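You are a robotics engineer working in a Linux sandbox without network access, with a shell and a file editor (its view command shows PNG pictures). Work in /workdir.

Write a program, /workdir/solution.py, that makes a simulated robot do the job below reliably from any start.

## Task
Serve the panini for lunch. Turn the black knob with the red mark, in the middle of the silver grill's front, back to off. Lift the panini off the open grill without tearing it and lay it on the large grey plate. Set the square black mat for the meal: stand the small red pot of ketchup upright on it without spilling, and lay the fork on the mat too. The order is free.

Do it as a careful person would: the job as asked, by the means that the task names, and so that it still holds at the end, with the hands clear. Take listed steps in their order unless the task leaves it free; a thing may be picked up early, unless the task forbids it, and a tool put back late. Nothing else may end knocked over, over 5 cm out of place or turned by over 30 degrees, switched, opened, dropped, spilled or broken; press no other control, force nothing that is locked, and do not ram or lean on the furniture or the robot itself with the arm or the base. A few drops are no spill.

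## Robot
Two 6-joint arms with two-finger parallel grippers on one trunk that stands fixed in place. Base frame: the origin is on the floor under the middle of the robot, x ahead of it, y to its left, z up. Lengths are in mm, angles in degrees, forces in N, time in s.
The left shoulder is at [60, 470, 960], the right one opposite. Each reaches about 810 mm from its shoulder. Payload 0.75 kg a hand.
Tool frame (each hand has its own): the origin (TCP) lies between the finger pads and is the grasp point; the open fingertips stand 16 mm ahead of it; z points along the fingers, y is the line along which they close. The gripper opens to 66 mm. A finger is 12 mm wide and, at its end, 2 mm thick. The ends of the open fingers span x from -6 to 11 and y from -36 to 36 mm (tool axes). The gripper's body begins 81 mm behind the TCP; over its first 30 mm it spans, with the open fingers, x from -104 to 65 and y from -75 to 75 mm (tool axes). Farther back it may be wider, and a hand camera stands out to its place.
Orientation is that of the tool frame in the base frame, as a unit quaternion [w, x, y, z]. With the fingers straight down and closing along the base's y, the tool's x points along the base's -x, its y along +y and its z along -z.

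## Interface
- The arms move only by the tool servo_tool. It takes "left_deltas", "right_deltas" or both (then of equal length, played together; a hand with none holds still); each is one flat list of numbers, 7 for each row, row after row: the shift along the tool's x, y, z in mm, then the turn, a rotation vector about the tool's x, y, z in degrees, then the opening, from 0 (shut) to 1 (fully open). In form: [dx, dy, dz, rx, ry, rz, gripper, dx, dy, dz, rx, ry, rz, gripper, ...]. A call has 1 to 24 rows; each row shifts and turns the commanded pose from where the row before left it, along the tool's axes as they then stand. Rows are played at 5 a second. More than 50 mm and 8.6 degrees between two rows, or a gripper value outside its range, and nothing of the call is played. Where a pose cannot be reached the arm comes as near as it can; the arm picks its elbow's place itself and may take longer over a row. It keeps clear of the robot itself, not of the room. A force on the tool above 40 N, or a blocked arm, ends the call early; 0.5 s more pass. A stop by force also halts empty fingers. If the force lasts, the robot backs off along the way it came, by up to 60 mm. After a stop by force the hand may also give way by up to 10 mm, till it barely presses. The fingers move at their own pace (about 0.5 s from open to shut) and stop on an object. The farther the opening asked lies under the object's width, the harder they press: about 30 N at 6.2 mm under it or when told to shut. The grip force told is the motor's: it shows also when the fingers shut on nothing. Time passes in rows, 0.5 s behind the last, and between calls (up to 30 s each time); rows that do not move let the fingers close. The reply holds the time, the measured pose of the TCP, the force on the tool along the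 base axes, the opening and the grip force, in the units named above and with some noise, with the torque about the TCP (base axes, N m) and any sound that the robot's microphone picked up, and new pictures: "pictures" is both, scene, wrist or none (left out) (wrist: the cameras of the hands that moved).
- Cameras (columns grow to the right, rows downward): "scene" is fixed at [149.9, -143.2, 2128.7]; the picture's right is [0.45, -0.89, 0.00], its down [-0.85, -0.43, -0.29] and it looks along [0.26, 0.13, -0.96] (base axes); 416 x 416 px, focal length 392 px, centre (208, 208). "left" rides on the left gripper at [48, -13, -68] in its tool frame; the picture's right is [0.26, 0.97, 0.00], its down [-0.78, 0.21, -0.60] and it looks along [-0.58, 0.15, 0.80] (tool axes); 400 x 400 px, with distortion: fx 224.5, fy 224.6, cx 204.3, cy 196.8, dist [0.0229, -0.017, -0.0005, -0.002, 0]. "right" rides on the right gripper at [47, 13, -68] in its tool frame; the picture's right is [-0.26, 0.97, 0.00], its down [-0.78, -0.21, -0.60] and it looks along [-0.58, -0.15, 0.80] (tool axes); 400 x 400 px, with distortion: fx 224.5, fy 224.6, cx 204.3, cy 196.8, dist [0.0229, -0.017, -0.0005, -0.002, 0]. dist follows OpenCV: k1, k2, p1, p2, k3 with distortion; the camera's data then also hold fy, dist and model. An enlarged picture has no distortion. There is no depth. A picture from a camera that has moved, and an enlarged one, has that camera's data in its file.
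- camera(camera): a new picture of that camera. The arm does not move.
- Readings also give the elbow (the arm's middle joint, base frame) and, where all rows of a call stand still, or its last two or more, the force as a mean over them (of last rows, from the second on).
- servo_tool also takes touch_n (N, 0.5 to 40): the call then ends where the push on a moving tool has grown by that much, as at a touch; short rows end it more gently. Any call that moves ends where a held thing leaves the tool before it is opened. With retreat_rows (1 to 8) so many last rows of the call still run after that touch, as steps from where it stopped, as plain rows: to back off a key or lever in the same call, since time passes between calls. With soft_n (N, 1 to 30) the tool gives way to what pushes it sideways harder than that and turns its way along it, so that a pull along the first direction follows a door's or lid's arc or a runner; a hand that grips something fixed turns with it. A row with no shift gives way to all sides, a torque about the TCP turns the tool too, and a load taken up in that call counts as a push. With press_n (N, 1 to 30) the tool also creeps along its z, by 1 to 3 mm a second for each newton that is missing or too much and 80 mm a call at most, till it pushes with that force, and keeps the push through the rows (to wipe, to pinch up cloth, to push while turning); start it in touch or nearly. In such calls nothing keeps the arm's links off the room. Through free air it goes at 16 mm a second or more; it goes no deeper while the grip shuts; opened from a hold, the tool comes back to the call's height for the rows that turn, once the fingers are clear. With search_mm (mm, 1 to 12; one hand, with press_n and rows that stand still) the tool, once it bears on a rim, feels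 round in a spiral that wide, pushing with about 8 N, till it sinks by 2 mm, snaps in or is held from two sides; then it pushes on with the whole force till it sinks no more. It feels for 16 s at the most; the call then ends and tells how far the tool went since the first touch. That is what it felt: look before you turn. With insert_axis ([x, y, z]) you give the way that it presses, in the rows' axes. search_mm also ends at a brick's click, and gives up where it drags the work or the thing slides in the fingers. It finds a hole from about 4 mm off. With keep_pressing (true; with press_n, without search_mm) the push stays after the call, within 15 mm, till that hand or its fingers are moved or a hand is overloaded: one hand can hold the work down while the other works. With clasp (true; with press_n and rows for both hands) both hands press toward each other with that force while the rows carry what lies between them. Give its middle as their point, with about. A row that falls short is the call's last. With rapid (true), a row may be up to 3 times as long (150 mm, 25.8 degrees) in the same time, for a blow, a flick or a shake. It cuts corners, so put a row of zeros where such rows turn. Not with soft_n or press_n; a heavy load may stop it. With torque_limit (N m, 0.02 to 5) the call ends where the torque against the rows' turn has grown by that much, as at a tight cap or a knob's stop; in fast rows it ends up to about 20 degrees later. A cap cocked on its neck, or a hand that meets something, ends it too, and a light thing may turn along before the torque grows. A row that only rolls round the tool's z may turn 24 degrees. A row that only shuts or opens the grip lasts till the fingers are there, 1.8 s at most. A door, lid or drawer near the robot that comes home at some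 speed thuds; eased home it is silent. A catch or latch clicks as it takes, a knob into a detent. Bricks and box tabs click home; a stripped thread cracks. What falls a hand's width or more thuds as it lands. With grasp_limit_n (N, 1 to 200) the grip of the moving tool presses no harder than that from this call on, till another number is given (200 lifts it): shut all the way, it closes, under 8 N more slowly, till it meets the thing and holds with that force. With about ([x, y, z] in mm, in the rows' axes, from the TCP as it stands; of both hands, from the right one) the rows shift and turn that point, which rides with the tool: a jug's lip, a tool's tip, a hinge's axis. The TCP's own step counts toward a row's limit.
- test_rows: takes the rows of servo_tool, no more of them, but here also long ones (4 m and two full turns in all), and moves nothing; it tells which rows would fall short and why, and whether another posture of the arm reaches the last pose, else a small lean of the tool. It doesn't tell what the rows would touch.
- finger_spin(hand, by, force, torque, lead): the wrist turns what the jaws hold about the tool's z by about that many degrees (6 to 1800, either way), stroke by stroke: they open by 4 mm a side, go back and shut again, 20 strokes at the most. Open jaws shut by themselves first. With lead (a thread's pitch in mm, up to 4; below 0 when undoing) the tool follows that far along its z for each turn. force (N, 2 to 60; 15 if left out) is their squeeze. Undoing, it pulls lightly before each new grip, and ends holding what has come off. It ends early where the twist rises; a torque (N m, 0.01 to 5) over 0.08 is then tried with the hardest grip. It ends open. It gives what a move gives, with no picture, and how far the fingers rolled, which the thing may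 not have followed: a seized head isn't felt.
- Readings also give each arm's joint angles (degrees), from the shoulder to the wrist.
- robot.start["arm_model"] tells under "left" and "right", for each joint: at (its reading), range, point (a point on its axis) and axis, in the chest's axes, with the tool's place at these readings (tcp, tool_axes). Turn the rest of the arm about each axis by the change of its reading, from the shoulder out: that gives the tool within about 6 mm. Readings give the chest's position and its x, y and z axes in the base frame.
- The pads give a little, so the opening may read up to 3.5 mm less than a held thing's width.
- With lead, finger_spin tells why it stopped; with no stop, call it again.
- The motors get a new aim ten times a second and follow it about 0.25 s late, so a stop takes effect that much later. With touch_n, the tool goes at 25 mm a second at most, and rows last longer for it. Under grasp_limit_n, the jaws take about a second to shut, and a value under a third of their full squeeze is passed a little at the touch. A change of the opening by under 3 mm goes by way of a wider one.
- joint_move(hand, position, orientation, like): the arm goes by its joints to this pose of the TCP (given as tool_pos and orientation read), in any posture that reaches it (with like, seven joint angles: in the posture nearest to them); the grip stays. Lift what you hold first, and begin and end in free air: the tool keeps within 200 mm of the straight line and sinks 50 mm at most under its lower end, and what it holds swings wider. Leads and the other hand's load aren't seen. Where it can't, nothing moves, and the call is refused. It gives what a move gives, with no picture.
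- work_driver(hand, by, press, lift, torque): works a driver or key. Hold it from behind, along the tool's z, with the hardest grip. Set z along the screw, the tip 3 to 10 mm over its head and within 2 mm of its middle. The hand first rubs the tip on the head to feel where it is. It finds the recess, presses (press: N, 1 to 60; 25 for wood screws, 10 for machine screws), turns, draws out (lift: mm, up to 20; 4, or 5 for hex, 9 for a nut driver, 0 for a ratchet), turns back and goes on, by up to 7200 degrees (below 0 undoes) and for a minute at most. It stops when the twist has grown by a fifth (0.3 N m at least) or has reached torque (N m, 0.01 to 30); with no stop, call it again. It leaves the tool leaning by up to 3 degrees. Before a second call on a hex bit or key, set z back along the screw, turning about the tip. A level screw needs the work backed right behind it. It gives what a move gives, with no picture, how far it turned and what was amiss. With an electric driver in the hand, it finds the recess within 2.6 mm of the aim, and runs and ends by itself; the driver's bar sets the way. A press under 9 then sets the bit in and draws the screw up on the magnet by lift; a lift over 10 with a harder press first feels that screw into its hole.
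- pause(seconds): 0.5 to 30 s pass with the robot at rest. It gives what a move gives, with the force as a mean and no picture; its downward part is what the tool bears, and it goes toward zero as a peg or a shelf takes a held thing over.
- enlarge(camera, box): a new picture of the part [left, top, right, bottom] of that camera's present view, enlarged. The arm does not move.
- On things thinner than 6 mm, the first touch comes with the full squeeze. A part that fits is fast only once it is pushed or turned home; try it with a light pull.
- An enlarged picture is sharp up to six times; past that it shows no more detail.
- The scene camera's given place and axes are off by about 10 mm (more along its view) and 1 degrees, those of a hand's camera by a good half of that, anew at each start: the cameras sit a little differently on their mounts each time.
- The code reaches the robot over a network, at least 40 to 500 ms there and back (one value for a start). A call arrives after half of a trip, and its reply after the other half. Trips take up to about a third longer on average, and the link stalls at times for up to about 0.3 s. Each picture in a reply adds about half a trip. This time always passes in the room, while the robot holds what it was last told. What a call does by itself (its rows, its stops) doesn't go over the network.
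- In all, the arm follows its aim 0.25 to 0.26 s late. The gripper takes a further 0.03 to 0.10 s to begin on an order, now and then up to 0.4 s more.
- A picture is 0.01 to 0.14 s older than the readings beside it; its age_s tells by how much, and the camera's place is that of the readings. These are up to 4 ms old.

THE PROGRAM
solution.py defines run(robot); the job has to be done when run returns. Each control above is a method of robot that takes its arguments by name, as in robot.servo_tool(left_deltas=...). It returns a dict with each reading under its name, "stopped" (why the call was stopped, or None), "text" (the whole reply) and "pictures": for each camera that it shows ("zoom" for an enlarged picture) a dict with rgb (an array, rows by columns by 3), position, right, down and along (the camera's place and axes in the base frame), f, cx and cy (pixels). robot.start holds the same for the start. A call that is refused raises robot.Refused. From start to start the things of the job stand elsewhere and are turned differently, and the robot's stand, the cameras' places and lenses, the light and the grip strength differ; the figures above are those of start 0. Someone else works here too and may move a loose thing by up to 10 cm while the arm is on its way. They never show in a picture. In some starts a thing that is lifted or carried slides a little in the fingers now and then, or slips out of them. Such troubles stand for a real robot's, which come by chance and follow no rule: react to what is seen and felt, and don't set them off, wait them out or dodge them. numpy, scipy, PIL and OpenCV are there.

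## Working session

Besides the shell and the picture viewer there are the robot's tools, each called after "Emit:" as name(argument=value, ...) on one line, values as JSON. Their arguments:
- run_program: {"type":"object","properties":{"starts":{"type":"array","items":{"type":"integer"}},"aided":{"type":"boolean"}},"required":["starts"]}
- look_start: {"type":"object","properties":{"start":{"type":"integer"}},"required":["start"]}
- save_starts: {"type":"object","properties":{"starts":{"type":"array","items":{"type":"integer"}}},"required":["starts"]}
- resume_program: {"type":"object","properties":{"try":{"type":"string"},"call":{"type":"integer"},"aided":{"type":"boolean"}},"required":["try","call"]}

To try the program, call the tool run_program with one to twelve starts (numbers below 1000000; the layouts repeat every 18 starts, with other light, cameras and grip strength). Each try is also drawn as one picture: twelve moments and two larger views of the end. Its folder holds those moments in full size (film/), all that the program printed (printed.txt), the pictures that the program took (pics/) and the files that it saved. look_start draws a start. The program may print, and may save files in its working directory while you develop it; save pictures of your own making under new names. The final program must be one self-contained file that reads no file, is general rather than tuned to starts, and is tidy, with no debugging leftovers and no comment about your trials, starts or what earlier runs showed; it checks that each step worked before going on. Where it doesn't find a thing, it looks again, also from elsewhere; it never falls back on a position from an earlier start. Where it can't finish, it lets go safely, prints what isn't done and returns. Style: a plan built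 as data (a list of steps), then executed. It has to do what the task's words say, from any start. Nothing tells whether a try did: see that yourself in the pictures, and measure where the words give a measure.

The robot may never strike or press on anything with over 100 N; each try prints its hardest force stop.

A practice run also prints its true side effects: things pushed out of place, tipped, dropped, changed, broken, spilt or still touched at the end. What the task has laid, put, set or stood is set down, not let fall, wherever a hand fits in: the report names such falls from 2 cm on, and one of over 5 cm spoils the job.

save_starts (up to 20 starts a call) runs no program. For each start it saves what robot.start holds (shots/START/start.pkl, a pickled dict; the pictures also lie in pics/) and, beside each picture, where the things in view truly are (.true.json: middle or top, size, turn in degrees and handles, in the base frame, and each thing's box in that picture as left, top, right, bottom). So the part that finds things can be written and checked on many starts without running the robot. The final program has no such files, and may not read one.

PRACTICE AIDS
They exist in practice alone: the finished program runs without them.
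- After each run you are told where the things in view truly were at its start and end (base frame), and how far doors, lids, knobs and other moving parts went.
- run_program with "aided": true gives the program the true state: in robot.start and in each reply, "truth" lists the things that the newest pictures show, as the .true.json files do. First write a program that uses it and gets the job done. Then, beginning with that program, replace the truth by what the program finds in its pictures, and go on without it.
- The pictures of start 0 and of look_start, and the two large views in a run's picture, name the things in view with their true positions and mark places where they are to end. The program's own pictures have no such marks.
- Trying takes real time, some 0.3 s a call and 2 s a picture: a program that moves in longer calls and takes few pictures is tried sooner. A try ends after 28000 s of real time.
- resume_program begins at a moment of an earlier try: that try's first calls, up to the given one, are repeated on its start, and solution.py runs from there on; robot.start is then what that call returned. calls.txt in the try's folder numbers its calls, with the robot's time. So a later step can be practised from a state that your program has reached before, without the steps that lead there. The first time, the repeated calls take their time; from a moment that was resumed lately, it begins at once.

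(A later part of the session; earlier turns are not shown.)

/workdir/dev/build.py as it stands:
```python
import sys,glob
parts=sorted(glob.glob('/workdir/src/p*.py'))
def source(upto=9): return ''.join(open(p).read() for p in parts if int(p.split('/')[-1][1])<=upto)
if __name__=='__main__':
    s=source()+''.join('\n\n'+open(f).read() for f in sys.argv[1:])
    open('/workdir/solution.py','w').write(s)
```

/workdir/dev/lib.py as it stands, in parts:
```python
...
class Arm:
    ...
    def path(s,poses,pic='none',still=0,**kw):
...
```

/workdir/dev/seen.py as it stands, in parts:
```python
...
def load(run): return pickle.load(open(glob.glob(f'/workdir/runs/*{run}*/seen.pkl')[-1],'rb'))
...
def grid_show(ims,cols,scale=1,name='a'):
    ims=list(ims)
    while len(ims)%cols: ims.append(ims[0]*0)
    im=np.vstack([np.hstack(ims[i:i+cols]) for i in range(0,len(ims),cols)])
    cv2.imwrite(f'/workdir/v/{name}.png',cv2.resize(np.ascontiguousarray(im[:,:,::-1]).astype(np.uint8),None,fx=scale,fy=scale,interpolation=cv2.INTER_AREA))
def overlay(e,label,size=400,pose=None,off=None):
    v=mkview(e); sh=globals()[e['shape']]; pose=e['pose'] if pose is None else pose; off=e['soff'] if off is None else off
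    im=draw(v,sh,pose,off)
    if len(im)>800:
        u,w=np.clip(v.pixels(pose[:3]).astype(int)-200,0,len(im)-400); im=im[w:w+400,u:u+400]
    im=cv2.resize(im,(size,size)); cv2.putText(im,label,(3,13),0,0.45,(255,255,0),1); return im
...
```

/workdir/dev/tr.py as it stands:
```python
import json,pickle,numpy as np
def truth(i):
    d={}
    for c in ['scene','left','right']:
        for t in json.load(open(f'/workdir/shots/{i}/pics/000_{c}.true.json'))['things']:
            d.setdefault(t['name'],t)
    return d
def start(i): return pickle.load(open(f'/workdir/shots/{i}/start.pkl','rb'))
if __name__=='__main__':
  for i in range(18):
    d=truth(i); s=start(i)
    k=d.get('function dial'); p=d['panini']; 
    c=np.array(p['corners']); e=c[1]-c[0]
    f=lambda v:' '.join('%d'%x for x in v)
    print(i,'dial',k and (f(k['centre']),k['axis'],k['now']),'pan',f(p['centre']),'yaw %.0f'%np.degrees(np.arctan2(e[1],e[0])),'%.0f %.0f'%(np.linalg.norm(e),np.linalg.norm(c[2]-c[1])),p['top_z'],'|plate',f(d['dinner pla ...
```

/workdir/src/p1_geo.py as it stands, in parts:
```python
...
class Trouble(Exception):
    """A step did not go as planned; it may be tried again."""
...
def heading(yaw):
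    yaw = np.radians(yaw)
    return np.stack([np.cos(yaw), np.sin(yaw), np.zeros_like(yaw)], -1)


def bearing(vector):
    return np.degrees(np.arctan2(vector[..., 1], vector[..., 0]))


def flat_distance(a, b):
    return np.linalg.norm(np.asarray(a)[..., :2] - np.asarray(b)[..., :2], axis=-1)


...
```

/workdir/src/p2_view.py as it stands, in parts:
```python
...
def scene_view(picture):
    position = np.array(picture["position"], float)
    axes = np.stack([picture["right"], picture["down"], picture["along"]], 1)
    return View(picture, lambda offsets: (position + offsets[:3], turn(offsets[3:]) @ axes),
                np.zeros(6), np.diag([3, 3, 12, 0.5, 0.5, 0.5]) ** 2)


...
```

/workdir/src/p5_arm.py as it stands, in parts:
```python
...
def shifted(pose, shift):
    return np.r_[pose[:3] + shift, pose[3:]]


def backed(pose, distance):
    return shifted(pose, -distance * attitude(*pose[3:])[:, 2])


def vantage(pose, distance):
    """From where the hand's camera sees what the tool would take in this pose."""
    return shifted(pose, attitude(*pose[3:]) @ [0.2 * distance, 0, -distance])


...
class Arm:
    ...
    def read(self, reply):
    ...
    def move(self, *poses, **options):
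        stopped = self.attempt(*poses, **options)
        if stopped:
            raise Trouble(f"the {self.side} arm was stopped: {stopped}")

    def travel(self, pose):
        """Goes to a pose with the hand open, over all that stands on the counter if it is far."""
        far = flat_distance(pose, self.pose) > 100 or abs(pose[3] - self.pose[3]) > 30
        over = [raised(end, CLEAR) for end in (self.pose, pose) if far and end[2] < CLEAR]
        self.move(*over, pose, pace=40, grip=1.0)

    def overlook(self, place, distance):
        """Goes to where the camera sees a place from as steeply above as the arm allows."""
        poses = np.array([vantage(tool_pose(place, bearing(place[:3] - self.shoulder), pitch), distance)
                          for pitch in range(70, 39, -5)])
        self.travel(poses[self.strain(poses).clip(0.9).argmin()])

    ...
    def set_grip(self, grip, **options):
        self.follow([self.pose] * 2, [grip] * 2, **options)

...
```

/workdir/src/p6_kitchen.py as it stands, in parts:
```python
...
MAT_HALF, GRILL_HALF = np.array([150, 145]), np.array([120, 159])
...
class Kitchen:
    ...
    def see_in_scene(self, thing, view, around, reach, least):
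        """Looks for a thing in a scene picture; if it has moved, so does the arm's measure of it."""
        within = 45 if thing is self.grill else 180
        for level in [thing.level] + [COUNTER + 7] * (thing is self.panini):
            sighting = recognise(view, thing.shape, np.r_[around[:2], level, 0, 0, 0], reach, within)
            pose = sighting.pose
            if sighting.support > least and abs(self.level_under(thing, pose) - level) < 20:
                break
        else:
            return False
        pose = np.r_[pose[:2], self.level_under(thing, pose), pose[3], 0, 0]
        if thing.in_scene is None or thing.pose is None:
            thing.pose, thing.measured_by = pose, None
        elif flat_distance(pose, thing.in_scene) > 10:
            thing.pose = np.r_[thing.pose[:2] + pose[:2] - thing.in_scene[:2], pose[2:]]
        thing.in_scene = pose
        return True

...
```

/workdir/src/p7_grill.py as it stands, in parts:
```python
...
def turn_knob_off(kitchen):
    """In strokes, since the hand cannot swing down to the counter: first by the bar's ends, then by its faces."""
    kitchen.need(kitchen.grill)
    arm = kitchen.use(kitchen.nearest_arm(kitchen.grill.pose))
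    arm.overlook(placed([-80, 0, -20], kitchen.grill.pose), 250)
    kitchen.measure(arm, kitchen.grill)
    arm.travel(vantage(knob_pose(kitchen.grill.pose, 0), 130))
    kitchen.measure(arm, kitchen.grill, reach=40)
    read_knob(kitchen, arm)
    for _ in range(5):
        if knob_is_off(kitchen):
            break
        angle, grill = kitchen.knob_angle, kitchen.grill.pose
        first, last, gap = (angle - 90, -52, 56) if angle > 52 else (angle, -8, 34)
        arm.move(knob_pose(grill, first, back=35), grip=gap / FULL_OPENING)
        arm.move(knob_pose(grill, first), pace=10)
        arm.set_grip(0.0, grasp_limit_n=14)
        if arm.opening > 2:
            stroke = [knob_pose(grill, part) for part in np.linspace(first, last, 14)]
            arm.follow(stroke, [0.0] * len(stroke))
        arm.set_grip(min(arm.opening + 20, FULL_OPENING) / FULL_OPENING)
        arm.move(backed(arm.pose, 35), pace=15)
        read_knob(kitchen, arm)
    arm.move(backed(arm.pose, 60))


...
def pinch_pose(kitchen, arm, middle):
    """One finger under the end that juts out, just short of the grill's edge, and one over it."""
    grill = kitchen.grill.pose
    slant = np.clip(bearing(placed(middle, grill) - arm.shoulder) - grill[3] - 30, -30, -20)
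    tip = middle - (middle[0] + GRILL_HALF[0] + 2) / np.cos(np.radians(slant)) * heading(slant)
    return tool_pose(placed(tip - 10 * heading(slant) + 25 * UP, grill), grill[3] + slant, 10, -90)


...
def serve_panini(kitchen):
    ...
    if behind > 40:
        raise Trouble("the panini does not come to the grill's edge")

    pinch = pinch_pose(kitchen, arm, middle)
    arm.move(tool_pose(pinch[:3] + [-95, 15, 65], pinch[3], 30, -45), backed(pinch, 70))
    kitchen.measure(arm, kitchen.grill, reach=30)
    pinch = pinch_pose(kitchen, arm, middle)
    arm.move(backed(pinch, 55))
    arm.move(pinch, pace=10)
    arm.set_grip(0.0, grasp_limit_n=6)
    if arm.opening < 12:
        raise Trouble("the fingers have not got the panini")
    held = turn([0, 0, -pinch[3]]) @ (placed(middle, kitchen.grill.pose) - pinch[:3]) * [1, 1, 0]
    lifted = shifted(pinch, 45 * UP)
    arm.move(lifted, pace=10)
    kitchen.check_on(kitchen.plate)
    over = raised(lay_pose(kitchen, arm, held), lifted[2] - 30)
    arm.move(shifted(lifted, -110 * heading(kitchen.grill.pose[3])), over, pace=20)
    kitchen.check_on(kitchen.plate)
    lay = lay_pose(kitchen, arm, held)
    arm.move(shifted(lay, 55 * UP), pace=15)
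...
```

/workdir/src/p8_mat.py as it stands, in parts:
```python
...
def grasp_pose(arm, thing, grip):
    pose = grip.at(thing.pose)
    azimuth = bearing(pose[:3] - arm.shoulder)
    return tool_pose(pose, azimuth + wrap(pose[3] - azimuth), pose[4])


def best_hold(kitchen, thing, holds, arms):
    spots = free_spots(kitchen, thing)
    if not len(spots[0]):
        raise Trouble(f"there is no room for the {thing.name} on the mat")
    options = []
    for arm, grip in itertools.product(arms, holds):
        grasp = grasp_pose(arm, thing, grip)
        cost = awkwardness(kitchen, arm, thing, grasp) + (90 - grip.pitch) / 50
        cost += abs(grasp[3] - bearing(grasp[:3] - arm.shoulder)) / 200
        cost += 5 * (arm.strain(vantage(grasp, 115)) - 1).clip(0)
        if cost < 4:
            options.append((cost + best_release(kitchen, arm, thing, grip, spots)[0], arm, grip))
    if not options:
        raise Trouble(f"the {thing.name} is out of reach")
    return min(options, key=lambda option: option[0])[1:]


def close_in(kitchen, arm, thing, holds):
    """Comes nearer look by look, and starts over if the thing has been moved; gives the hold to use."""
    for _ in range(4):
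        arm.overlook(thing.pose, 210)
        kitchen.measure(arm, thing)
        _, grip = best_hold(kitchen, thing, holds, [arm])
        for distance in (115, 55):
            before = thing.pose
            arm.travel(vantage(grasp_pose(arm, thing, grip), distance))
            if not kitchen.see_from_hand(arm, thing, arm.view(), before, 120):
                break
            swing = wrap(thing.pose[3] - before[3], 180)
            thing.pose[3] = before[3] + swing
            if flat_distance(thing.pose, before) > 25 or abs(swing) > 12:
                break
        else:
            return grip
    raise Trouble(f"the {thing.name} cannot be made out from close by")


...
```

View /workdir/v/a.png

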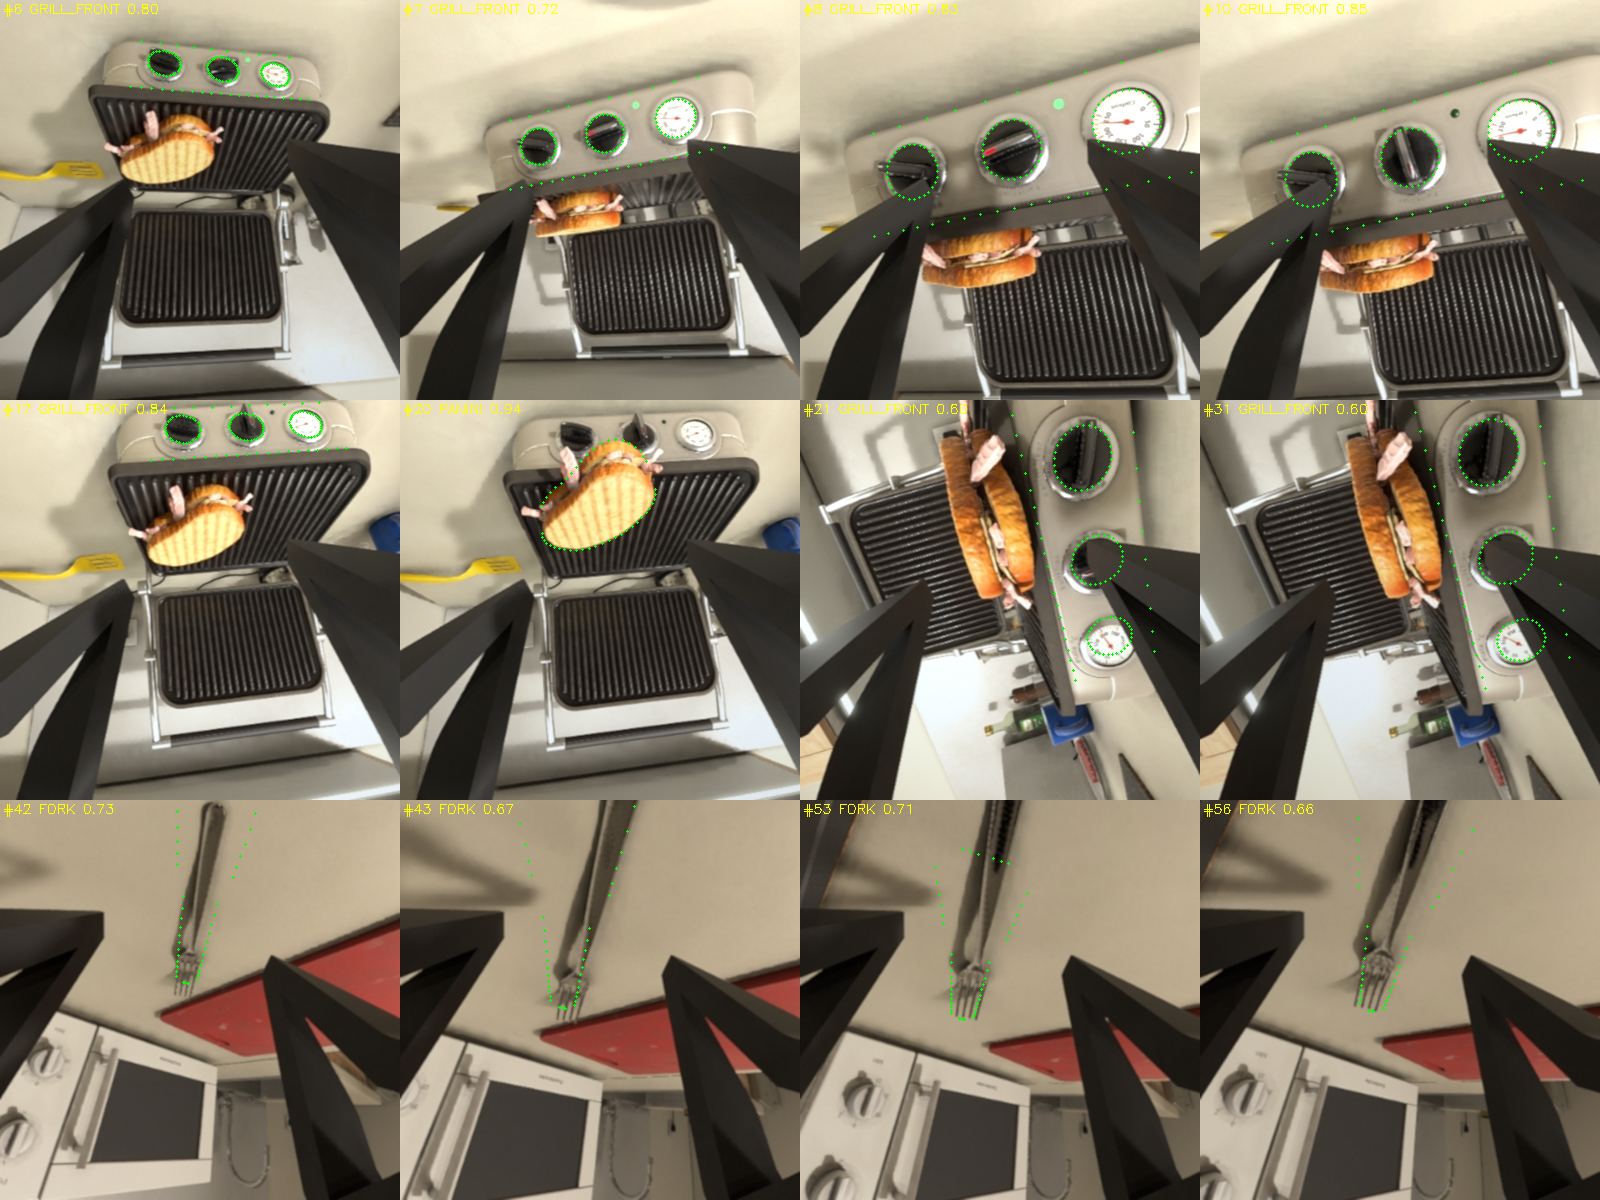

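```bash
cd /workdir && cat > dev/ed.py <<'E'
def sub(part,old,new,count=1):
    import glob
    p=glob.glob(f'/workdir/src/p{part}*.py')[0]; s=open(p).read()
    assert s.count(old)>=1,('missing',old)
    assert count==0 or s.count(old)==count,('many',s.count(old),old)
    open(p,'w').write(s.replace(old,new))
E
python - <<'E'
import sys; sys.path.insert(0,'dev')
from ed import sub
sub(2,"np.diag([3, 3, 12, 0.5, 0.5, 0.5]) ** 2","np.diag([0.5, 0.5, 10, 0.05, 0.05, 0.05]) ** 2")
sub(6,"flat_distance(pose, thing.in_scene) > 10","flat_distance(pose, thing.in_scene) > 14")
sub(7,"(angle - 90, -52, 56) if angle > 52 else (angle, -8, 34)","(angle - 90, -52, 62) if angle > 52 else (angle, -8, 46)")
sub(7,"tip = middle - (middle[0] + GRILL_HALF[0] + 2)","tip = middle - (middle[0] + GRILL_HALF[0] + 4)")
sub(7,"""    arm.move(pinch, pace=10)
    arm.set_grip(0.0, grasp_limit_n=6)
    if arm.opening < 12:
        raise Trouble("the fingers have not got the panini")
""","""    for _ in range(4):
        arm.move(pinch, pace=10)
        arm.set_grip(0.0, grasp_limit_n=6)
        if arm.opening < 42:
            break
        arm.set_grip(1.0)
        pinch = backed(pinch, 6)
    if not 12 < arm.opening < 42:
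        raise Trouble("the fingers have not got the panini")
""")
sub(8,"""        arm.overlook(thing.pose, 210)
""","""        setback = thing.shape.radius / 3
        arm.overlook(shifted(thing.pose, -setback * heading(bearing(thing.pose[:3] - arm.shoulder))), 210)
""")
sub(8,"""            arm.travel(vantage(grasp_pose(arm, thing, grip), distance))
""","""            grasp = grasp_pose(arm, thing, grip)
            arm.travel(vantage(shifted(grasp, -setback * heading(grasp[3])), distance))
""")
E
python dev/kin.py | cut -c1-200 | grep -v park; python dev/build.py dev/debug.py
```

```text
0 fork left 0.1s grasp [520. 460. 927.  38.  65.   0.] cost 0.5 rel -0.0 [-88.   0.] margin 47
0 pot left 0.6s grasp [314.  58. 954. -51.  60.   0.] cost 0.3 rel -60.0 [ 38. -38.] margin 62
1 fork left 0.1s grasp [354. 423. 927. -26.  57.   0.] cost 0.5 rel -1.0 [ -0. -75.] margin 51
1 pot left 0.6s grasp [340. 157. 954. -58.  60.   0.] cost 0.3 rel -61.0 [50. 37.] margin 55
2 fork left 0.1s grasp [510. 320. 926.   0.  50.   0.] cost 0.4 rel -0.0 [-88.   0.] margin 47
2 pot left 0.6s grasp [355. 143. 954. -38.  52.   0.] cost 0.4 rel -25.0 [ 25. -38.] margin 62
3 fork left 0.1s grasp [488. 466. 927.  37.  65.   0.] cost 0.5 rel 4.0 [ 0. 75.] margin 52
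3 pot left 0.6s grasp [282. 196. 954. -61.  60.   0.] cost 0.4 rel -56.0 [-50. -38.] margin 55
4 fork left 0.1s grasp [415. 502. 926. -77.  85.   0.] cost 0.5 rel -90.0 [ -0. -75.] margin 52
4 pot left 0.6s grasp [320. 196. 954. -39.  60.   0.] cost 0.2 rel -40.0 [-38.  38.] margin 62
5 fork left 0.1s grasp [364. 534. 927.  30.  65.   0.] cost 0.6 rel 8.0 [ 0. 75.] margin 51
5 pot left 0.6s grasp [303. 247. 954. -49.  60.   0.] cost 0.3 rel -52.0 [-37. -38.] margin 62
6 fork left 0.1s grasp [508. 529. 926.  -2.  75.   0.] cost 0.5 rel 21.0 [ -0. -75.] margin 52
6 pot left 0.6s grasp [267. 241. 954. -54.  70.   0.] cost 0.4 rel -64.0 [50. 37.] margin 55
7 fork left 0.1s grasp [519. 451. 927. -54.  65.   0.] cost 0.5 rel -90.0 [ -0. -75.] margin 52
7 pot left 0.6s grasp [262.  72. 954. -62.  60.   0.] cost 0.4 rel -60.0 [-38.  38.] margin 62
8 fork left 0.1s grasp [406. 401. 927.  33.  57.   0.] cost 0.5 rel -2.0 [ 0. 75.] margin 51
8 pot left 0.7s grasp [265.  66. 954. -54.  52.   0.] cost 0.3 rel -62.0 [-38. -38.] margin 62
9 fork left 0.1s grasp [530. 521. 926.  46.  75.   0.] cost 0.7 rel 0.0 [-88.   0.] margin 47
9 pot left 0.7s grasp [272. 184. 954. -54.  70.   0.] cost 0.2 rel -55.0 [ 38. -38.] margin 62
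10 fork left 0.1s grasp [389. 472. 926.  33.  50.   0.] cost 0.4 rel 3.0 [-0. 75.] margin 51
10 pot left 0.6s grasp [278.  87. 954. -75.  52.   0.] cost 0.3 rel -67.0 [-50. -37.] margin 54
11 fork left 0.1s grasp [582. 535. 927.  45.  57.   0.] cost 0.5 rel -0.0 [-88.   0.] margin 47
11 pot left 0.6s grasp [328. 181. 954. -57.  60.   0.] cost 0.2 rel -55.0 [ 38. -38.] margin 62
12 fork left 0.1s grasp [508. 392. 927.   6.  65.   0.] cost 0.4 rel 0.0 [-88.   0.] margin 47
12 pot left 0.7s grasp [286. 169. 954. -51.  60.   0.] cost 0.1 rel -50.0 [ 38. -25.] margin 67
13 fork left 0.1s grasp [418. 531. 926.  54.  75.   0.] cost 0.7 rel 0.0 [-88.   0.] margin 47
13 pot left 0.7s grasp [274. 109. 954. -50.  70.   0.] cost 0.2 rel -50.0 [ 38. -38.] margin 62
14 fork left 0.1s grasp [452. 436. 927. -36.  65.   0.] cost 0.5 rel -3.0 [-88.   0.] margin 46
14 pot left 0.6s grasp [310. 161. 954. -61.  60.   0.] cost 0.2 rel -58.0 [ 37. -37.] margin 62
15 fork left 0.1s grasp [431. 292. 926.  37.  50.   0.] cost 3.1 rel -24.0 [-38.  62.] margin 25
15 pot right 0.5s grasp [ 332. -109.  954.   56.   52.    0.] cost 1.0 rel 56.0 [-63. -62.] margin 37
16 fork left 0.1s grasp [497. 472. 926. -93.  85.   0.] cost 0.7 rel -90.0 [ -0. -88.] margin 44
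16 pot left 0.7s grasp [304. 187. 954. -44.  60.   0.] cost 0.3 rel -40.0 [-38.  25.] margin 67
17 fork left 0.1s grasp [511. 341. 927. -16.  57.   0.] cost 0.5 rel -1.0 [88.  0.] margin 47
17 pot left 0.6s grasp [298. 106. 954. -60.  60.   0.] cost 0.4 rel -61.0 [-37.  37.] margin 62
```

Emit:
run_program(starts=[36,37,38,40,41,42])

```text
start 36: the program ran to its end; ended at 299 s after 204 calls; force stops 0; side effects: none; picture: runs/021_start36/film.png
truly, at the start (base frame, mm): function dial middle [672.0, -299.0, 957.0], turned to 80.5 degrees (shut 0.0, open 80.0); panini middle [768.0, -368.0, 1024.0]; dinner plate middle [439.0, -227.0, 922.0], turned -101.0 degrees; ramekin middle [348.0, 83.0, 933.0], turned 9.0 degrees; table mat top [571.0, 156.0, 916.0], turned -90.0 degrees; fork middle [532.0, 470.0, 921.0], turned 38.0 degrees; plastic board middle [550.0, 700.0, 915.0], turned 0.0 degrees
truly, at the end (base frame, mm): function dial middle [672.0, -299.0, 957.0], turned to -5.8 degrees (shut 0.0, open 80.0); panini middle [415.0, -223.0, 939.0]; dinner plate middle [439.0, -227.0, 922.0], turned -101.0 degrees; ramekin middle [526.0, 133.0, 939.0], turned 9.0 degrees; table mat top [571.0, 160.0, 916.0], turned -90.0 degrees; fork middle [567.0, 246.0, 927.0], turned -1.0 degrees
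truly, parts that move: function dial turns from 0 (shut) to 80 (open) degrees: 80.5 at the start, -5.9 to 80.5 on the way, -5.8 at the end; heat dial turns from 0 (shut) to 216 (open) degrees: 216 at the start, 216 to 216 on the way, 216 at the end; drip drawer slides from 0 (shut) to 95 (open) mm: 0 at the start, 0 to 0 on the way, 0 at the end; upper grill plate turns from 0 (shut) to 21 (open) degrees: 3.7 at the start, 2.6 to 3.7 on the way, 2.6 at the end; grill lid turns from 0 (shut) to 90 (open) degrees: 90 at the start, 90 to 90 on the way, 90 at the end; top right drawer unit drawer slides from 0 (shut) to 475 (open) mm: 0 at the start, 0 to 0 on the way, 0 at the end; kettle switch turns from 0 (shut) to 14 (open) degrees: 0 at the start, 0 to 0 on the way, 0 at the end; microwave timer dial turns from 0 (shut) to 300 (open) degrees: 0 at the start, 0 to 0 on the way, 0 at the end
lay the fork on the mat: the left hand does not see the fork
The panini is served.

start 37: the program ran to its end; ended at 239 s after 165 calls; force stops 0; side effects: none; picture: runs/021_start37/film.png
truly, at the start (base frame, mm): function dial middle [622.0, -349.0, 957.0], turned to 80.5 degrees (shut 0.0, open 80.0); panini middle [718.0, -418.0, 1024.0]; dinner plate middle [430.0, -187.0, 922.0], turned -175.0 degrees; ramekin middle [377.0, 177.0, 933.0], turned -178.0 degrees; table mat top [618.0, 229.0, 916.0], turned 179.0 degrees; fork middle [344.0, 428.0, 921.0], turned 154.0 degrees; plastic board middle [500.0, 650.0, 915.0], turned 0.0 degrees
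truly, at the end (base frame, mm): function dial middle [622.0, -349.0, 957.0], turned to -4.9 degrees (shut 0.0, open 80.0); panini middle [401.0, -190.0, 940.0]; dinner plate middle [430.0, -187.0, 922.0], turned -175.0 degrees; ramekin middle [562.0, 181.0, 939.0], turned -176.0 degrees; table mat top [618.0, 231.0, 916.0], turned 179.0 degrees; fork middle [597.0, 307.0, 927.0], turned 179.0 degrees; plastic board middle [500.0, 650.0, 915.0], turned 0.0 degrees
truly, parts that move: function dial turns from 0 (shut) to 80 (open) degrees: 80.5 at the start, -5.4 to 80.5 on the way, -4.9 at the end; heat dial turns from 0 (shut) to 216 (open) degrees: 216 at the start, 216 to 216 on the way, 216 at the end; upper grill plate turns from 0 (shut) to 21 (open) degrees: 3.7 at the start, 2.4 to 3.7 on the way, 2.4 at the end; grill lid turns from 0 (shut) to 90 (open) degrees: 90 at the start, 90 to 90 on the way, 90 at the end; kettle switch turns from 0 (shut) to 14 (open) degrees: 0 at the start, 0 to 0 on the way, 0 at the end; microwave power dial turns from 0 (shut) to 180 (open) degrees: 180 at the start, 180 to 180 on the way, 180 at the end; microwave timer dial turns from 0 (shut) to 300 (open) degrees: 0 at the start, 0 to 0 on the way, 0 at the end; left cabinet drawer slides from 0 (shut) to 475 (open) mm: 0 at the start, 0 to 0 on the way, 0 at the end
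The panini is served.

start 38: the program ran to its end; ended at 233 s after 177 calls; force stops 0; side effects: none; picture: runs/021_start38/film.png
truly, at the start (base frame, mm): function dial middle [622.0, -399.0, 957.0], turned to 80.5 degrees (shut 0.0, open 80.0); panini middle [718.0, -468.0, 1024.0]; dinner plate middle [381.0, -282.0, 922.0], turned 80.0 degrees; ramekin middle [332.0, 108.0, 933.0], turned 122.0 degrees; table mat top [560.0, 80.0, 916.0], turned -90.0 degrees; fork middle [500.0, 320.0, 921.0], turned 180.0 degrees; plastic board middle [500.0, 600.0, 915.0], turned 0.0 degrees
truly, at the end (base frame, mm): function dial middle [622.0, -399.0, 957.0], turned to -5.9 degrees (shut 0.0, open 80.0); panini middle [360.0, -285.0, 938.0]; dinner plate middle [381.0, -282.0, 922.0], turned 80.0 degrees; ramekin middle [525.0, 45.0, 939.0], turned 111.0 degrees; table mat top [560.0, 84.0, 916.0], turned -90.0 degrees; fork middle [548.0, 177.0, 927.0], turned -179.0 degrees; plastic board middle [500.0, 600.0, 915.0], turned 0.0 degrees
truly, parts that move: function dial turns from 0 (shut) to 80 (open) degrees: 80.5 at the start, -6 to 80.5 on the way, -5.9 at the end; heat dial turns from 0 (shut) to 216 (open) degrees: 216 at the start, 216 to 216 on the way, 216 at the end; upper grill plate turns from 0 (shut) to 21 (open) degrees: 3.7 at the start, 2.5 to 3.7 on the way, 2.5 at the end; grill lid turns from 0 (shut) to 90 (open) degrees: 90 at the start, 90 to 90 on the way, 90 at the end; microwave power dial turns from 0 (shut) to 180 (open) degrees: 180 at the start, 180 to 180 on the way, 180 at the end; microwave timer dial turns from 0 (shut) to 300 (open) degrees: 0 at the start, 0 to 0 on the way, 0 at the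 end; microwave door turns from 0 (shut) to 100 (open) degrees: 0 at the start, 0 to 0 on the way, 0 at the end; middle cabinet drawer slides from 0 (shut) to 475 (open) mm: 0 at the start, 0 to 0 on the way, 0 at the end
The panini is served.

start 40: the program ran to its end; ended at 247 s after 165 calls; force stops 0; side effects: none; picture: runs/021_start40/film.png
truly, at the start (base frame, mm): function dial middle [622.0, -248.0, 957.0], turned to 80.5 degrees (shut 0.0, open 80.0); panini middle [718.0, -318.0, 1024.0]; dinner plate middle [398.0, -157.0, 922.0], turned 81.0 degrees; ramekin middle [348.0, 227.0, 933.0], turned -179.0 degrees; table mat top [560.0, 230.0, 916.0], turned -90.0 degrees; fork middle [418.0, 490.0, 921.0], turned -77.0 degrees; heat dial middle [622.0, -320.0, 956.0], turned to 216.0 degrees (shut 0.0, open 216.0); plastic board middle [500.0, 750.0, 915.0], turned 0.0 degrees; top right drawer unit drawer middle [492.0, -490.0, 778.0], slid to 0.0 (shut 0.0, open 475.0); table mat middle [560.0, 230.0, 913.0], turned -90.0 degrees
truly, at the end (base frame, mm): function dial middle [622.0, -248.0, 957.0], turned to -5.5 degrees (shut 0.0, open 80.0); panini middle [375.0, -153.0, 939.0]; dinner plate middle [398.0, -157.0, 922.0], turned 81.0 degrees; ramekin middle [595.0, 255.0, 939.0], turned -174.0 degrees; table mat top [555.0, 230.0, 916.0], turned -90.0 degrees; fork middle [481.0, 224.0, 927.0], turned -90.0 degrees; plastic board middle [500.0, 750.0, 915.0], turned 0.0 degrees
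truly, parts that move: function dial turns from 0 (shut) to 80 (open) degrees: 80.5 at the start, -5.7 to 80.5 on the way, -5.5 at the end; heat dial turns from 0 (shut) to 216 (open) degrees: 216 at the start, 216 to 216 on the way, 216 at the end; top right drawer unit drawer slides from 0 (shut) to 475 (open) mm: 0 at the start, 0 to 0 on the way, 0 at the end; drip drawer slides from 0 (shut) to 95 (open) mm: 0 at the start, 0 to 0 on the way, 0 at the end; upper grill plate turns from 0 (shut) to 21 (open) degrees: 3.7 at the start, 2.9 to 3.7 on the way, 2.9 at the end; grill lid turns from 0 (shut) to 90 (open) degrees: 90 at the start, 90 to 90 on the way, 90 at the end; kettle switch turns from 0 (shut) to 14 (open) degrees: 0 at the start, 0 to 0 on the way, 0 at the end; microwave power dial turns from 0 (shut) to 180 (open) degrees: 180 at the start, 180 to 180 on the way, 180 at the end
The panini is served.

start 41: the program ran to its end; ended at 240 s after 169 calls; force stops 0; side effects: none; picture: runs/021_start41/film.png
truly, at the start (base frame, mm): function dial middle [622.0, -248.0, 957.0], turned to 80.5 degrees (shut 0.0, open 80.0); panini middle [718.0, -318.0, 1024.0]; dinner plate middle [422.0, -96.0, 922.0], turned -81.0 degrees; ramekin middle [336.0, 273.0, 933.0], turned 131.0 degrees; table mat top [610.0, 266.0, 916.0], turned 8.0 degrees; fork middle [353.0, 528.0, 921.0], turned -150.0 degrees; heat dial middle [622.0, -320.0, 956.0], turned to 216.0 degrees (shut 0.0, open 216.0); top right drawer unit drawer middle [492.0, -490.0, 778.0], slid to 0.0 (shut 0.0, open 475.0)
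truly, at the end (base frame, mm): function dial middle [622.0, -248.0, 957.0], turned to -6.1 degrees (shut 0.0, open 80.0); panini middle [373.0, -177.0, 938.0]; dinner plate middle [392.0, -182.0, 922.0], turned -81.0 degrees; ramekin middle [580.0, 226.0, 939.0], turned 128.0 degrees; table mat top [609.0, 270.0, 916.0], turned 8.0 degrees; fork middle [592.0, 343.0, 927.0], turned -172.0 degrees; plastic board middle [500.0, 750.0, 915.0], turned 0.0 degrees
truly, parts that move: function dial turns from 0 (shut) to 80 (open) degrees: 80.5 at the start, -6.2 to 80.5 on the way, -6.1 at the end; heat dial turns from 0 (shut) to 216 (open) degrees: 216 at the start, 216 to 216 on the way, 216 at the end; top right drawer unit drawer slides from 0 (shut) to 475 (open) mm: 0 at the start, 0 to 0 on the way, 0 at the end; drip drawer slides from 0 (shut) to 95 (open) mm: 0 at the start, 0 to 0 on the way, 0 at the end; upper grill plate turns from 0 (shut) to 21 (open) degrees: 3.7 at the start, 2.9 to 3.7 on the way, 2.9 at the end; grill lid turns from 0 (shut) to 90 (open) degrees: 90 at the start, 90 to 90 on the way, 90 at the end; middle cabinet drawer slides from 0 (shut) to 475 (open) mm: 0 at the start, 0 to 0 on the way, 0 at the end; kettle switch turns from 0 (shut) to 14 (open) degrees: 0 at the start, 0 to 0 on the way, 0 at the end
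The panini is served.

start 42: the program ran to its end; ended at 341 s after 268 calls; force stops 0; side effects: none; picture: runs/021_start42/film.png
truly, at the start (base frame, mm): function dial middle [622.0, -248.0, 957.0], turned to 80.5 degrees (shut 0.0, open 80.0); panini middle [718.0, -318.0, 1024.0]; dinner plate middle [420.0, -164.0, 922.0], turned -93.0 degrees; ramekin middle [301.0, 265.0, 933.0], turned 166.0 degrees; table mat top [571.0, 258.0, 916.0], turned -159.0 degrees; fork middle [494.0, 529.0, 921.0], turned 178.0 degrees; heat dial middle [622.0, -320.0, 956.0], turned to 216.0 degrees (shut 0.0, open 216.0); table mat middle [571.0, 258.0, 913.0], turned -159.0 degrees; plastic board middle [500.0, 750.0, 915.0], turned 0.0 degrees; top right drawer unit drawer middle [492.0, -490.0, 778.0], slid to 0.0 (shut 0.0, open 475.0)
truly, at the end (base frame, mm): function dial middle [622.0, -248.0, 957.0], turned to -5.2 degrees (shut 0.0, open 80.0); panini middle [403.0, -164.0, 937.0]; dinner plate middle [420.0, -164.0, 922.0], turned -93.0 degrees; ramekin middle [537.0, 194.0, 939.0], turned 177.0 degrees; table mat top [570.0, 261.0, 916.0], turned -159.0 degrees; fork middle [549.0, 329.0, 927.0], turned -159.0 degrees; plastic board middle [500.0, 750.0, 915.0], turned 0.0 degrees
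truly, parts that move: function dial turns from 0 (shut) to 80 (open) degrees: 80.5 at the start, -5.3 to 80.5 on the way, -5.2 at the end; heat dial turns from 0 (shut) to 216 (open) degrees: 216 at the start, 216 to 216 on the way, 216 at the end; top right drawer unit drawer slides from 0 (shut) to 475 (open) mm: 0 at the start, 0 to 0 on the way, 0 at the end; drip drawer slides from 0 (shut) to 95 (open) mm: 0 at the start, 0 to 0 on the way, 0 at the end; upper grill plate turns from 0 (shut) to 21 (open) degrees: 3.7 at the start, 2.6 to 3.7 on the way, 2.6 at the end; grill lid turns from 0 (shut) to 90 (open) degrees: 90 at the start, 90 to 90 on the way, 90 at the end; kettle switch turns from 0 (shut) to 14 (open) degrees: 0 at the start, 0 to 0 on the way, 0 at the end; microwave power dial turns from 0 (shut) to 180 (open) degrees: 180 at the start, 180 to 180 on the way, 180 at the end
lay the fork on the mat: the fork cannot be made out from close by
The panini is served.
```

```bash
cd /workdir; for r in runs/021_*; do echo == $r; grep -E "KNOB|PRINT|STOP|SOUND|FORK hand|/0 g" $r/log.txt | sed -E 's/offs \[[^]]*\]//; s/ +/ /g' | awk '/\/0 g/{ if ($0 ~ /turn_knob|serve_panini:9(0|1)[0-9]/ ) {sub(/\[[^]]*\]/,""); print}; next}{print}' | cut -c1-130 | grep -vE "serve_panini:91[5-9]"; done
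```

```text
== runs/021_start36
 22 26.4 KNOB 69.1
 25 33.8 r turn_knob_off:833  off [-0.1 -0.9 2. ] w 36.7/0 g 13.0 F [-8. -4. 3.] 
 26 37.8 r turn_knob_off:836  off [-3.1 14.2 5. ] w 14.8/0 g 11.6 F [-15. -4. 1.] 
 31 45.1 KNOB 72.6
 34 52.1 r turn_knob_off:833  off [ 0.1 -1.1 1.6] w 36.6/0 g 13.5 F [-12. -5. 1.] 
 35 55.7 r turn_knob_off:836  off [-0.6 -1.9 2.1] w 36.6/0 g 12.9 F [-24. -14. 1.] 
 40 63.0 KNOB 35.8
 43 71.7 r turn_knob_off:833  off [-0.7 4.5 2.6] w 8.3/0 g 19.1 F [-9. 3. 2.] 
 44 75.5 r turn_knob_off:836  off [-1.4 -0.7 2. ] w 8.3/0 g 18.8 F [-19. -7. -0.] 
 49 80.9 KNOB -11.8
 87 141.1 r serve_panini:908  off [0.2 0.4 2.4] w 32.8/0 g 5.4 F [-9. -4. 1.] 
115 184.3 SEE#34 FORK hand 0.79 [530. 468. 910. 38.5] from [524. 468. 910. 40.] 0.5s
118 189.1 SEE#35 FORK hand 0.88 [ 530. 464. 910. -142.2] from [530. 468. 910. 39.] 0.5s
121 192.7 SEE#36 FORK hand 0.73 [628. 574. 910. 188.9] from [530. 464. 910. 38.] 0.4s
124 197.7 SEE#37 FORK hand 0.41 [640. 466. 910. 45.9] from [628. 574. 910. 9.] 0.6s
124 197.7 PRINT lay the fork on the mat: the left hand does not see the fork
141 218.4 SEE#44 FORK hand 0.84 [578. 412. 910. 28.1] from [574. 414. 910. 30.] 0.7s
144 223.4 SEE#45 FORK hand 0.85 [590. 418. 910. 28.1] from [578. 412. 910. 28.] 0.5s
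147 226.7 SEE#46 FORK hand 0.88 [590. 418. 910. 26.7] from [590. 418. 910. 28.] 0.5s
204 294.7 PRINT The panini is served.
== runs/021_start37
 22 26.4 KNOB 72.1
 25 32.6 r turn_knob_off:833  off [-0.8 -1. 1. ] w 36.1/0 g 14.5 F [-14. -5. -0.] 
 26 36.2 r turn_knob_off:836  off [-1. -1.7 2.9] w 36.1/0 g 14.5 F [-20. -12. 1.] 
 31 44.2 KNOB 38.4
 34 52.7 r turn_knob_off:833  off [1. 5.1 6.4] w 8.7/0 g 16.0 F [-5. 3. 3.] 
 35 56.3 r turn_knob_off:836  off [-0.1 -0.1 5.3] w 8.6/0 g 15.7 F [-18. -8. 0.] 
 40 61.9 KNOB -4.4
 71 112.1 r serve_panini:908  off [ 0.4 1.4 -4.6] w 47.9/0 g 5.1 F [-10. -3. 0.] 
 74 118.0 r serve_panini:908  off [-2.2 0.5 0.6] w 34.4/0 g 3.6 F [ 9. 2. -0.] 
102 161.1 SEE#31 FORK hand 0.94 [340. 428. 910. 154.] from [374. 418. 910. 154.] 0.7s
105 165.1 SEE#32 FORK hand 0.59 [344. 422. 910. 328.8] from [340. 428. 910. 154.] 0.4s
108 168.4 SEE#33 FORK hand 0.66 [360. 416. 910. 151.8] from [344. 422. 910. 149.] 0.5s
165 235.4 PRINT The panini is served.
== runs/021_start38
 22 23.7 KNOB 67.7
 25 30.7 r turn_knob_off:833  off [ 0.2 -2. 2.9] w 36.8/0 g 13.6 F [-13. -6. 2.] 
 26 34.2 r turn_knob_off:836  off [-0. 12.7 7.4] w 16.1/0 g 11.1 F [5. 7. 8.] 
 31 40.9 KNOB 71.6
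 34 47.4 r turn_knob_off:833  off [-0.5 -2.6 2. ] w 36.5/0 g 12.8 F [-7. -2. 4.] 
 35 50.8 r turn_knob_off:836  off [-0.2 -3.5 4.9] w 36.5/0 g 13.2 F [-1. -2. 7.] 
 40 58.1 KNOB 42.2
 43 66.7 r turn_knob_off:833  off [1.3 6.6 5.7] w 8.5/0 g 24.0 F [-2. 3. 4.] 
 44 70.2 r turn_knob_off:836  off [ 0. -1.3 2.7] w 8.5/0 g 23.8 F [-17. -5. 0.] 
 49 75.5 KNOB -5.7
 80 118.0 r serve_panini:908  off [ 0.4 -0.1 0. ] w 33.7/0 g 4.4 F [-11. -2. 0.] 
108 156.7 SEE#32 FORK hand 0.84 [500. 328. 910. 182.2] from [508. 306. 910. 181.] 0.6s
111 160.2 SEE#33 FORK hand 0.86 [456. 370. 910. 183.7] from [500. 328. 910. 182.] 0.4s
114 164.4 SEE#34 FORK hand 0.79 [446. 382. 910. 179.2] from [456. 370. 910. 184.] 0.6s
117 167.6 SEE#35 FORK hand 0.88 [448. 374. 910. 180.7] from [446. 382. 910. 179.] 0.5s
120 170.6 SEE#36 FORK hand 0.69 [458. 370. 910. 179.2] from [448. 374. 910. 181.] 0.5s
177 231.5 PRINT The panini is served.
== runs/021_start40
 22 27.1 KNOB 73.9
 25 34.4 r turn_knob_off:833  off [ 0.4 -1.4 1.4] w 36.2/0 g 12.0 F [-7. -6. -0.] 
 26 38.1 r turn_knob_off:836  off [-0.4 -1.4 1.3] w 36.1/0 g 11.6 F [-16. -14. 0.] 
 31 45.5 KNOB 38.8
 34 54.0 r turn_knob_off:833  off [-0.2 2.2 4.2] w 8.5/0 g 12.7 F [-4. 0. 6.] 
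 35 57.6 r turn_knob_off:836  off [-0.7 -0.9 4.1] w 8.5/0 g 13.2 F [-20. -12. -1.] 
 40 63.1 KNOB -12.2
 71 113.1 r serve_panini:908  off [0.2 1.3 1.2] w 33.6/0 g 4.3 F [-7. -4. 2.] 
 99 157.2 SEE#31 FORK hand 0.75 [410. 496. 910. -78.5] from [420. 486. 910. -76.] 0.6s
102 163.2 SEE#32 FORK hand 0.74 [416. 500. 910. -75.5] from [410. 496. 910. -79.] 0.5s
105 167.0 SEE#33 FORK hand 0.74 [414. 498. 910. -78.5] from [416. 500. 910. -76.] 0.5s
165 242.8 PRINT The panini is served.
== runs/021_start41
 22 27.4 KNOB 69.8
 25 34.0 r turn_knob_off:833  off [-0.8 -0.9 0.9] w 36.8/0 g 13.6 F [-10. -6. -0.] 
 26 37.6 r turn_knob_off:836  off [-1. -1.5 2.3] w 36.7/0 g 14.3 F [-23. -17. 2.] 
 31 44.9 KNOB 33.7
 34 51.9 r turn_knob_off:833  off [0.2 3.3 1.6] w 8.7/0 g 17.0 F [-4. 0. 4.] 
 35 55.5 r turn_knob_off:836  off [0.3 0.3 4.3] w 8.6/0 g 17.5 F [-16. -10. -2.] 
 40 61.5 KNOB -14.4
 78 119.8 r serve_panini:908  off [ 0.4 0.8 -0.1] w 34.3/0 g 3.2 F [-12. -7. 0.] 
106 162.3 SEE#33 FORK hand 0.93 [ 350. 534. 910. -148.1] from [ 354. 544. 910. -148.] 0.6s
109 166.2 SEE#34 FORK hand 0.98 [ 362. 536. 910. -149.6] from [ 350. 534. 910. -148.] 0.5s
112 169.5 SEE#35 FORK hand 0.79 [ 358. 534. 910. -149.6] from [ 362. 536. 910. -150.] 0.5s
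169 236.8 PRINT The panini is served.
== runs/021_start42
 22 22.1 KNOB 71.8
 25 28.3 r turn_knob_off:833  off [0.2 0.5 2.6] w 36.6/0 g 12.9 F [-0. 1. 4.] 
 26 30.7 STOP stopped in row 9 (right hand): the held thing left the tool; the commanded pose is now the measured one
 26 30.7 r turn_knob_off:836  off [0.2 9.2 7.7] w 22.9/0 g 4.0 F [13. 13. 3.] stopped in row 9 (right hand): the held thing left t
 32 37.9 KNOB 73.1
 35 43.9 r turn_knob_off:833  off [-0.4 -0. 1.5] w 36.3/0 g 12.7 F [-8. -5. 1.] 
 36 47.4 r turn_knob_off:836  off [-1.6 0.2 1.3] w 36.4/0 g 13.0 F [-18. -15. 1.] 
 41 54.9 KNOB 36.9
 44 62.8 r turn_knob_off:833  off [-0.1 2.3 2.9] w 8.5/0 g 12.9 F [-7. -1. 4.] 
 45 66.3 r turn_knob_off:836  off [-0.8 0.8 3.9] w 8.5/0 g 13.1 F [-16. -10. -0.] 
 50 71.9 KNOB -6.9
109 150.5 r serve_panini:908  off [1.3 0.2 0.5] w 33.7/0 g 4.0 F [-9. -5. 1.] 
137 189.9 SEE#40 FORK hand 0.81 [ 492. 522. 910. -185.2] from [ 504. 502. 910. -181.] 0.6s
140 193.2 SEE#41 FORK hand 0.75 [ 500. 522. 910. -185.2] from [ 492. 522. 910. -185.] 0.5s
143 196.3 SEE#42 FORK hand 0.62 [ 440. 528. 910. -186.6] from [ 500. 522. 910. -185.] 0.5s
146 201.1 SEE#43 FORK hand 0.79 [ 494. 520. 910. -183.7] from [ 440. 528. 910. -187.] 0.6s
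149 205.2 SEE#44 FORK hand 0.77 [ 496. 522. 910. -183.7] from [ 494. 520. 910. -184.] 0.4s
152 208.1 SEE#45 FORK hand 0.61 [ 440. 524. 910. -183.7] from [ 496. 522. 910. -184.] 0.6s
155 212.3 SEE#46 FORK hand 0.80 [ 494. 520. 910. -183.7] from [ 440. 524. 910. -184.] 0.7s
158 216.3 SEE#47 FORK hand 0.77 [ 498. 522. 910. -185.2] from [ 494. 520. 910. -184.] 1.0s
161 219.3 SEE#48 FORK hand 0.62 [ 438. 528. 910. -186.6] from [ 498. 522. 910. -185.] 0.6s
164 223.8 SEE#49 FORK hand 0.82 [ 494. 520. 910. -183.7] from [ 438. 528. 910. -187.] 0.6s
167 227.7 SEE#50 FORK hand 0.80 [ 498. 522. 910. -185.2] from [ 494. 520. 910. -184.] 0.5s
170 230.4 SEE#51 FORK hand 0.62 [ 440. 528. 910. -186.6] from [ 498. 522. 910. -185.] 0.5s
170 230.4 PRINT lay the fork on the mat: the fork cannot be made out from close by
187 250.0 SEE#58 FORK hand 0.82 [ 494. 522. 910. -183.7] from [ 504. 502. 910. -181.] 0.6s
190 253.1 SEE#59 FORK hand 0.76 [ 502. 522. 910. -185.2] from [ 494. 522. 910. -184.] 0.5s
193 255.8 SEE#60 FORK hand 0.61 [ 444. 526. 910. -185.2] from [ 502. 522. 910. -185.] 0.7s
196 260.3 SEE#61 FORK hand 0.80 [ 492. 520. 910. -183.7] from [ 444. 526. 910. -185.] 0.8s
199 264.4 SEE#62 FORK hand 0.80 [ 496. 522. 910. -185.2] from [ 492. 520. 910. -184.] 0.7s
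202 267.4 SEE#63 FORK hand 0.62 [ 440. 530. 910. -188.1] from [ 496. 522. 910. -185.] 0.7s
205 271.7 SEE#64 FORK hand 0.81 [ 492. 520. 910. -183.7] from [ 440. 530. 910. -188.] 0.8s
208 276.0 SEE#65 FORK hand 0.80 [ 496. 522. 910. -185.2] from [ 492. 520. 910. -184.] 0.6s
211 278.8 SEE#66 FORK hand 0.62 [ 488. 522. 910. -183.7] from [ 496. 522. 910. -185.] 0.7s
268 339.1 PRINT The panini is served.
```

```bash
cd /workdir && cat > dev/multi.py <<'E'
# multi.py run:idx ... : overlays from several runs
import sys; args=sys.argv[1:]; sys.argv=['x']; __name__='m'
exec(open('/workdir/dev/seen.py').read())
ims=[]
for a in args:
    r,ii=a.split(':'); S=load(r)
    for i in ii.split(','): i=int(i); ims.append(overlay(S[i],'%s #%d %s %.2f'%(r,i,S[i]['shape'],S[i]['support'])))
grid_show(ims,min(4,len(ims)),0.8 if len(ims)>8 else 1)
E
python dev/multi.py 021_start42:40,41,42 021_start36:35,36,37 021_start37:32,33; sed -n 8,32p runs/021_start36/log.txt | cut -c1-150
```

```text
 12   4.2    SEE#5 FORK scene 0.96 [526. 470. 910.  40.] from [540.   0. 910.   0.] offs [0. 0. 0. 0. 0. 0.] 7.3s
 13  17.1 r turn_knob_off:821 [ 560. -342. 1176.   14.   60.    0.] off [-1.   0.1  1.3] w 66.1/66 g 0.1 F [-19.  -5. -14.] 
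 16  19.3    SEE#6 GRILL_FRONT hand 0.93 [ 796.8 -293.3 1004.    -0.9] from [ 803. -300. 1004.    0.] offs [ 0.5  0.1 -0.  -1.8  0.3  0.1] 0.2s
 17  21.8 r turn_knob_off:823 [ 550. -289. 1046.   -1.   48.    0.] off [-0.2  1.5 -0.8] w 66.1/66 g 0.0 F [2. 0. 7.] 
 19  23.1    SEE#7 GRILL_FRONT hand 0.80 [ 803.6 -311.  1003.5   -2.5] from [ 797. -293. 1004.   -1.] offs [ 0.9  0.3 -0.9 -3.1  1.2  1. ] 0.1s
 20  25.2 r read_knob:799 [ 618. -302. 1000.   -3.   48.    0.] off [-1.5  0.5  1.8] w 66.1/66 g 0.0 F [-17.  -6.  -2.] 
 22  26.4    SEE#8 GRILL_FRONT hand 0.93 [ 804.4 -313.4 1004.8   -1.9] from [ 804. -311. 1004.   -3.] offs [ 0.5  0.6 -1.4 -2.9  1.7  0.4] 0.1s
 22  26.4    KNOB 69.1
 23  29.7 r turn_knob_off:831 [ 629. -304.  972.  -20.   45.  -30.] off [0.3 0.  2.2] w 61.5/62 g 0.1 F [-8. -5.  1.] 
 24  31.3 r turn_knob_off:832 [ 664. -305.  966.  -20.   45.  -30.] off [-1.9  0.9  1.6] w 61.5/62 g 0.0 F [-20. -10.  -3.] 
 25  33.8 r turn_knob_off:833 [ 664. -305.  966.  -20.   45.  -30.] off [-0.1 -0.9  2. ] w 36.7/0 g 13.0 F [-8. -4.  3.] 
 26  37.8 r turn_knob_off:836 [ 663. -302.  964.  -36.   31.  -64.] off [-3.1 14.2  5. ] w 14.8/0 g 11.6 F [-15.  -4.   1.] 
 27  39.1 r turn_knob_off:837 [ 663. -302.  964.  -36.   31.  -64.] off [-0.5  4.6  4.6] w 34.9/35 g 0.0 F [-6. -4.  3.] 
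 28  40.5 r turn_knob_off:838 [ 639. -284.  982.  -36.   31.  -64.] off [-0.5 -0.6 -2.3] w 34.9/35 g 0.0 F [22. 13. -2.] 
 29  43.9 r read_knob:799 [ 619. -306. 1000.   -2.   48.    0.] off [-0.2  0.5  1.3] w 65.7/66 g 0.0 F [18.  8. -1.] 
 31  45.1    SEE#9 GRILL_FRONT hand 0.94 [ 805.  -314.7 1004.5   -1.9] from [ 804. -313. 1004.   -2.] offs [ 0.4  0.7 -1.6 -2.8  1.9  0.3] 0.2s
 31  45.1    KNOB 72.6
 32  48.0 r turn_knob_off:831 [ 630. -306.  972.  -17.   46.  -25.] off [-2.2 -0.4  0.6] w 62.5/62 g 0.2 F [-16. -10.  -2.] 
 33  49.6 r turn_knob_off:832 [ 664. -307.  966.  -17.   46.  -25.] off [-1.2  0.6  1.9] w 62.5/62 g 0.2 F [-21.  -8.  -3.] 
 34  52.1 r turn_knob_off:833 [ 664. -307.  966.  -17.   46.  -25.] off [ 0.1 -1.1  1.6] w 36.6/0 g 13.5 F [-12.  -5.   1.] 
 35  55.7 r turn_knob_off:836 [ 664. -303.  964.  -36.   31.  -64.] off [-0.6 -1.9  2.1] w 36.6/0 g 12.9 F [-24. -14.   1.] 
 36  57.0 r turn_knob_off:837 [ 664. -303.  964.  -36.   31.  -64.] off [-1.  -0.   1.4] w 56.4/57 g 0.1 F [-19. -11.   0.] 
 37  58.4 r turn_knob_off:838 [ 640. -285.  982.  -36.   31.  -64.] off [-0.8 -1.4 -1.7] w 56.4/57 g 0.1 F [21. 12. -4.] 
 38  61.8 r read_knob:799 [ 619. -308. 1000.   -2.   48.    0.] off [-0.6  0.9  1.7] w 63.3/66 g 0.0 F [20. 10.  2.] 
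 40  63.0    SEE#10 GRILL_FRONT hand 0.89 [ 805.2 -315.9 1004.3   -1.8] from [ 805. -315. 1004.   -2.] offs [ 0.3  0.8 -1.8 -2.8  2.   0.2] 0.2s
```

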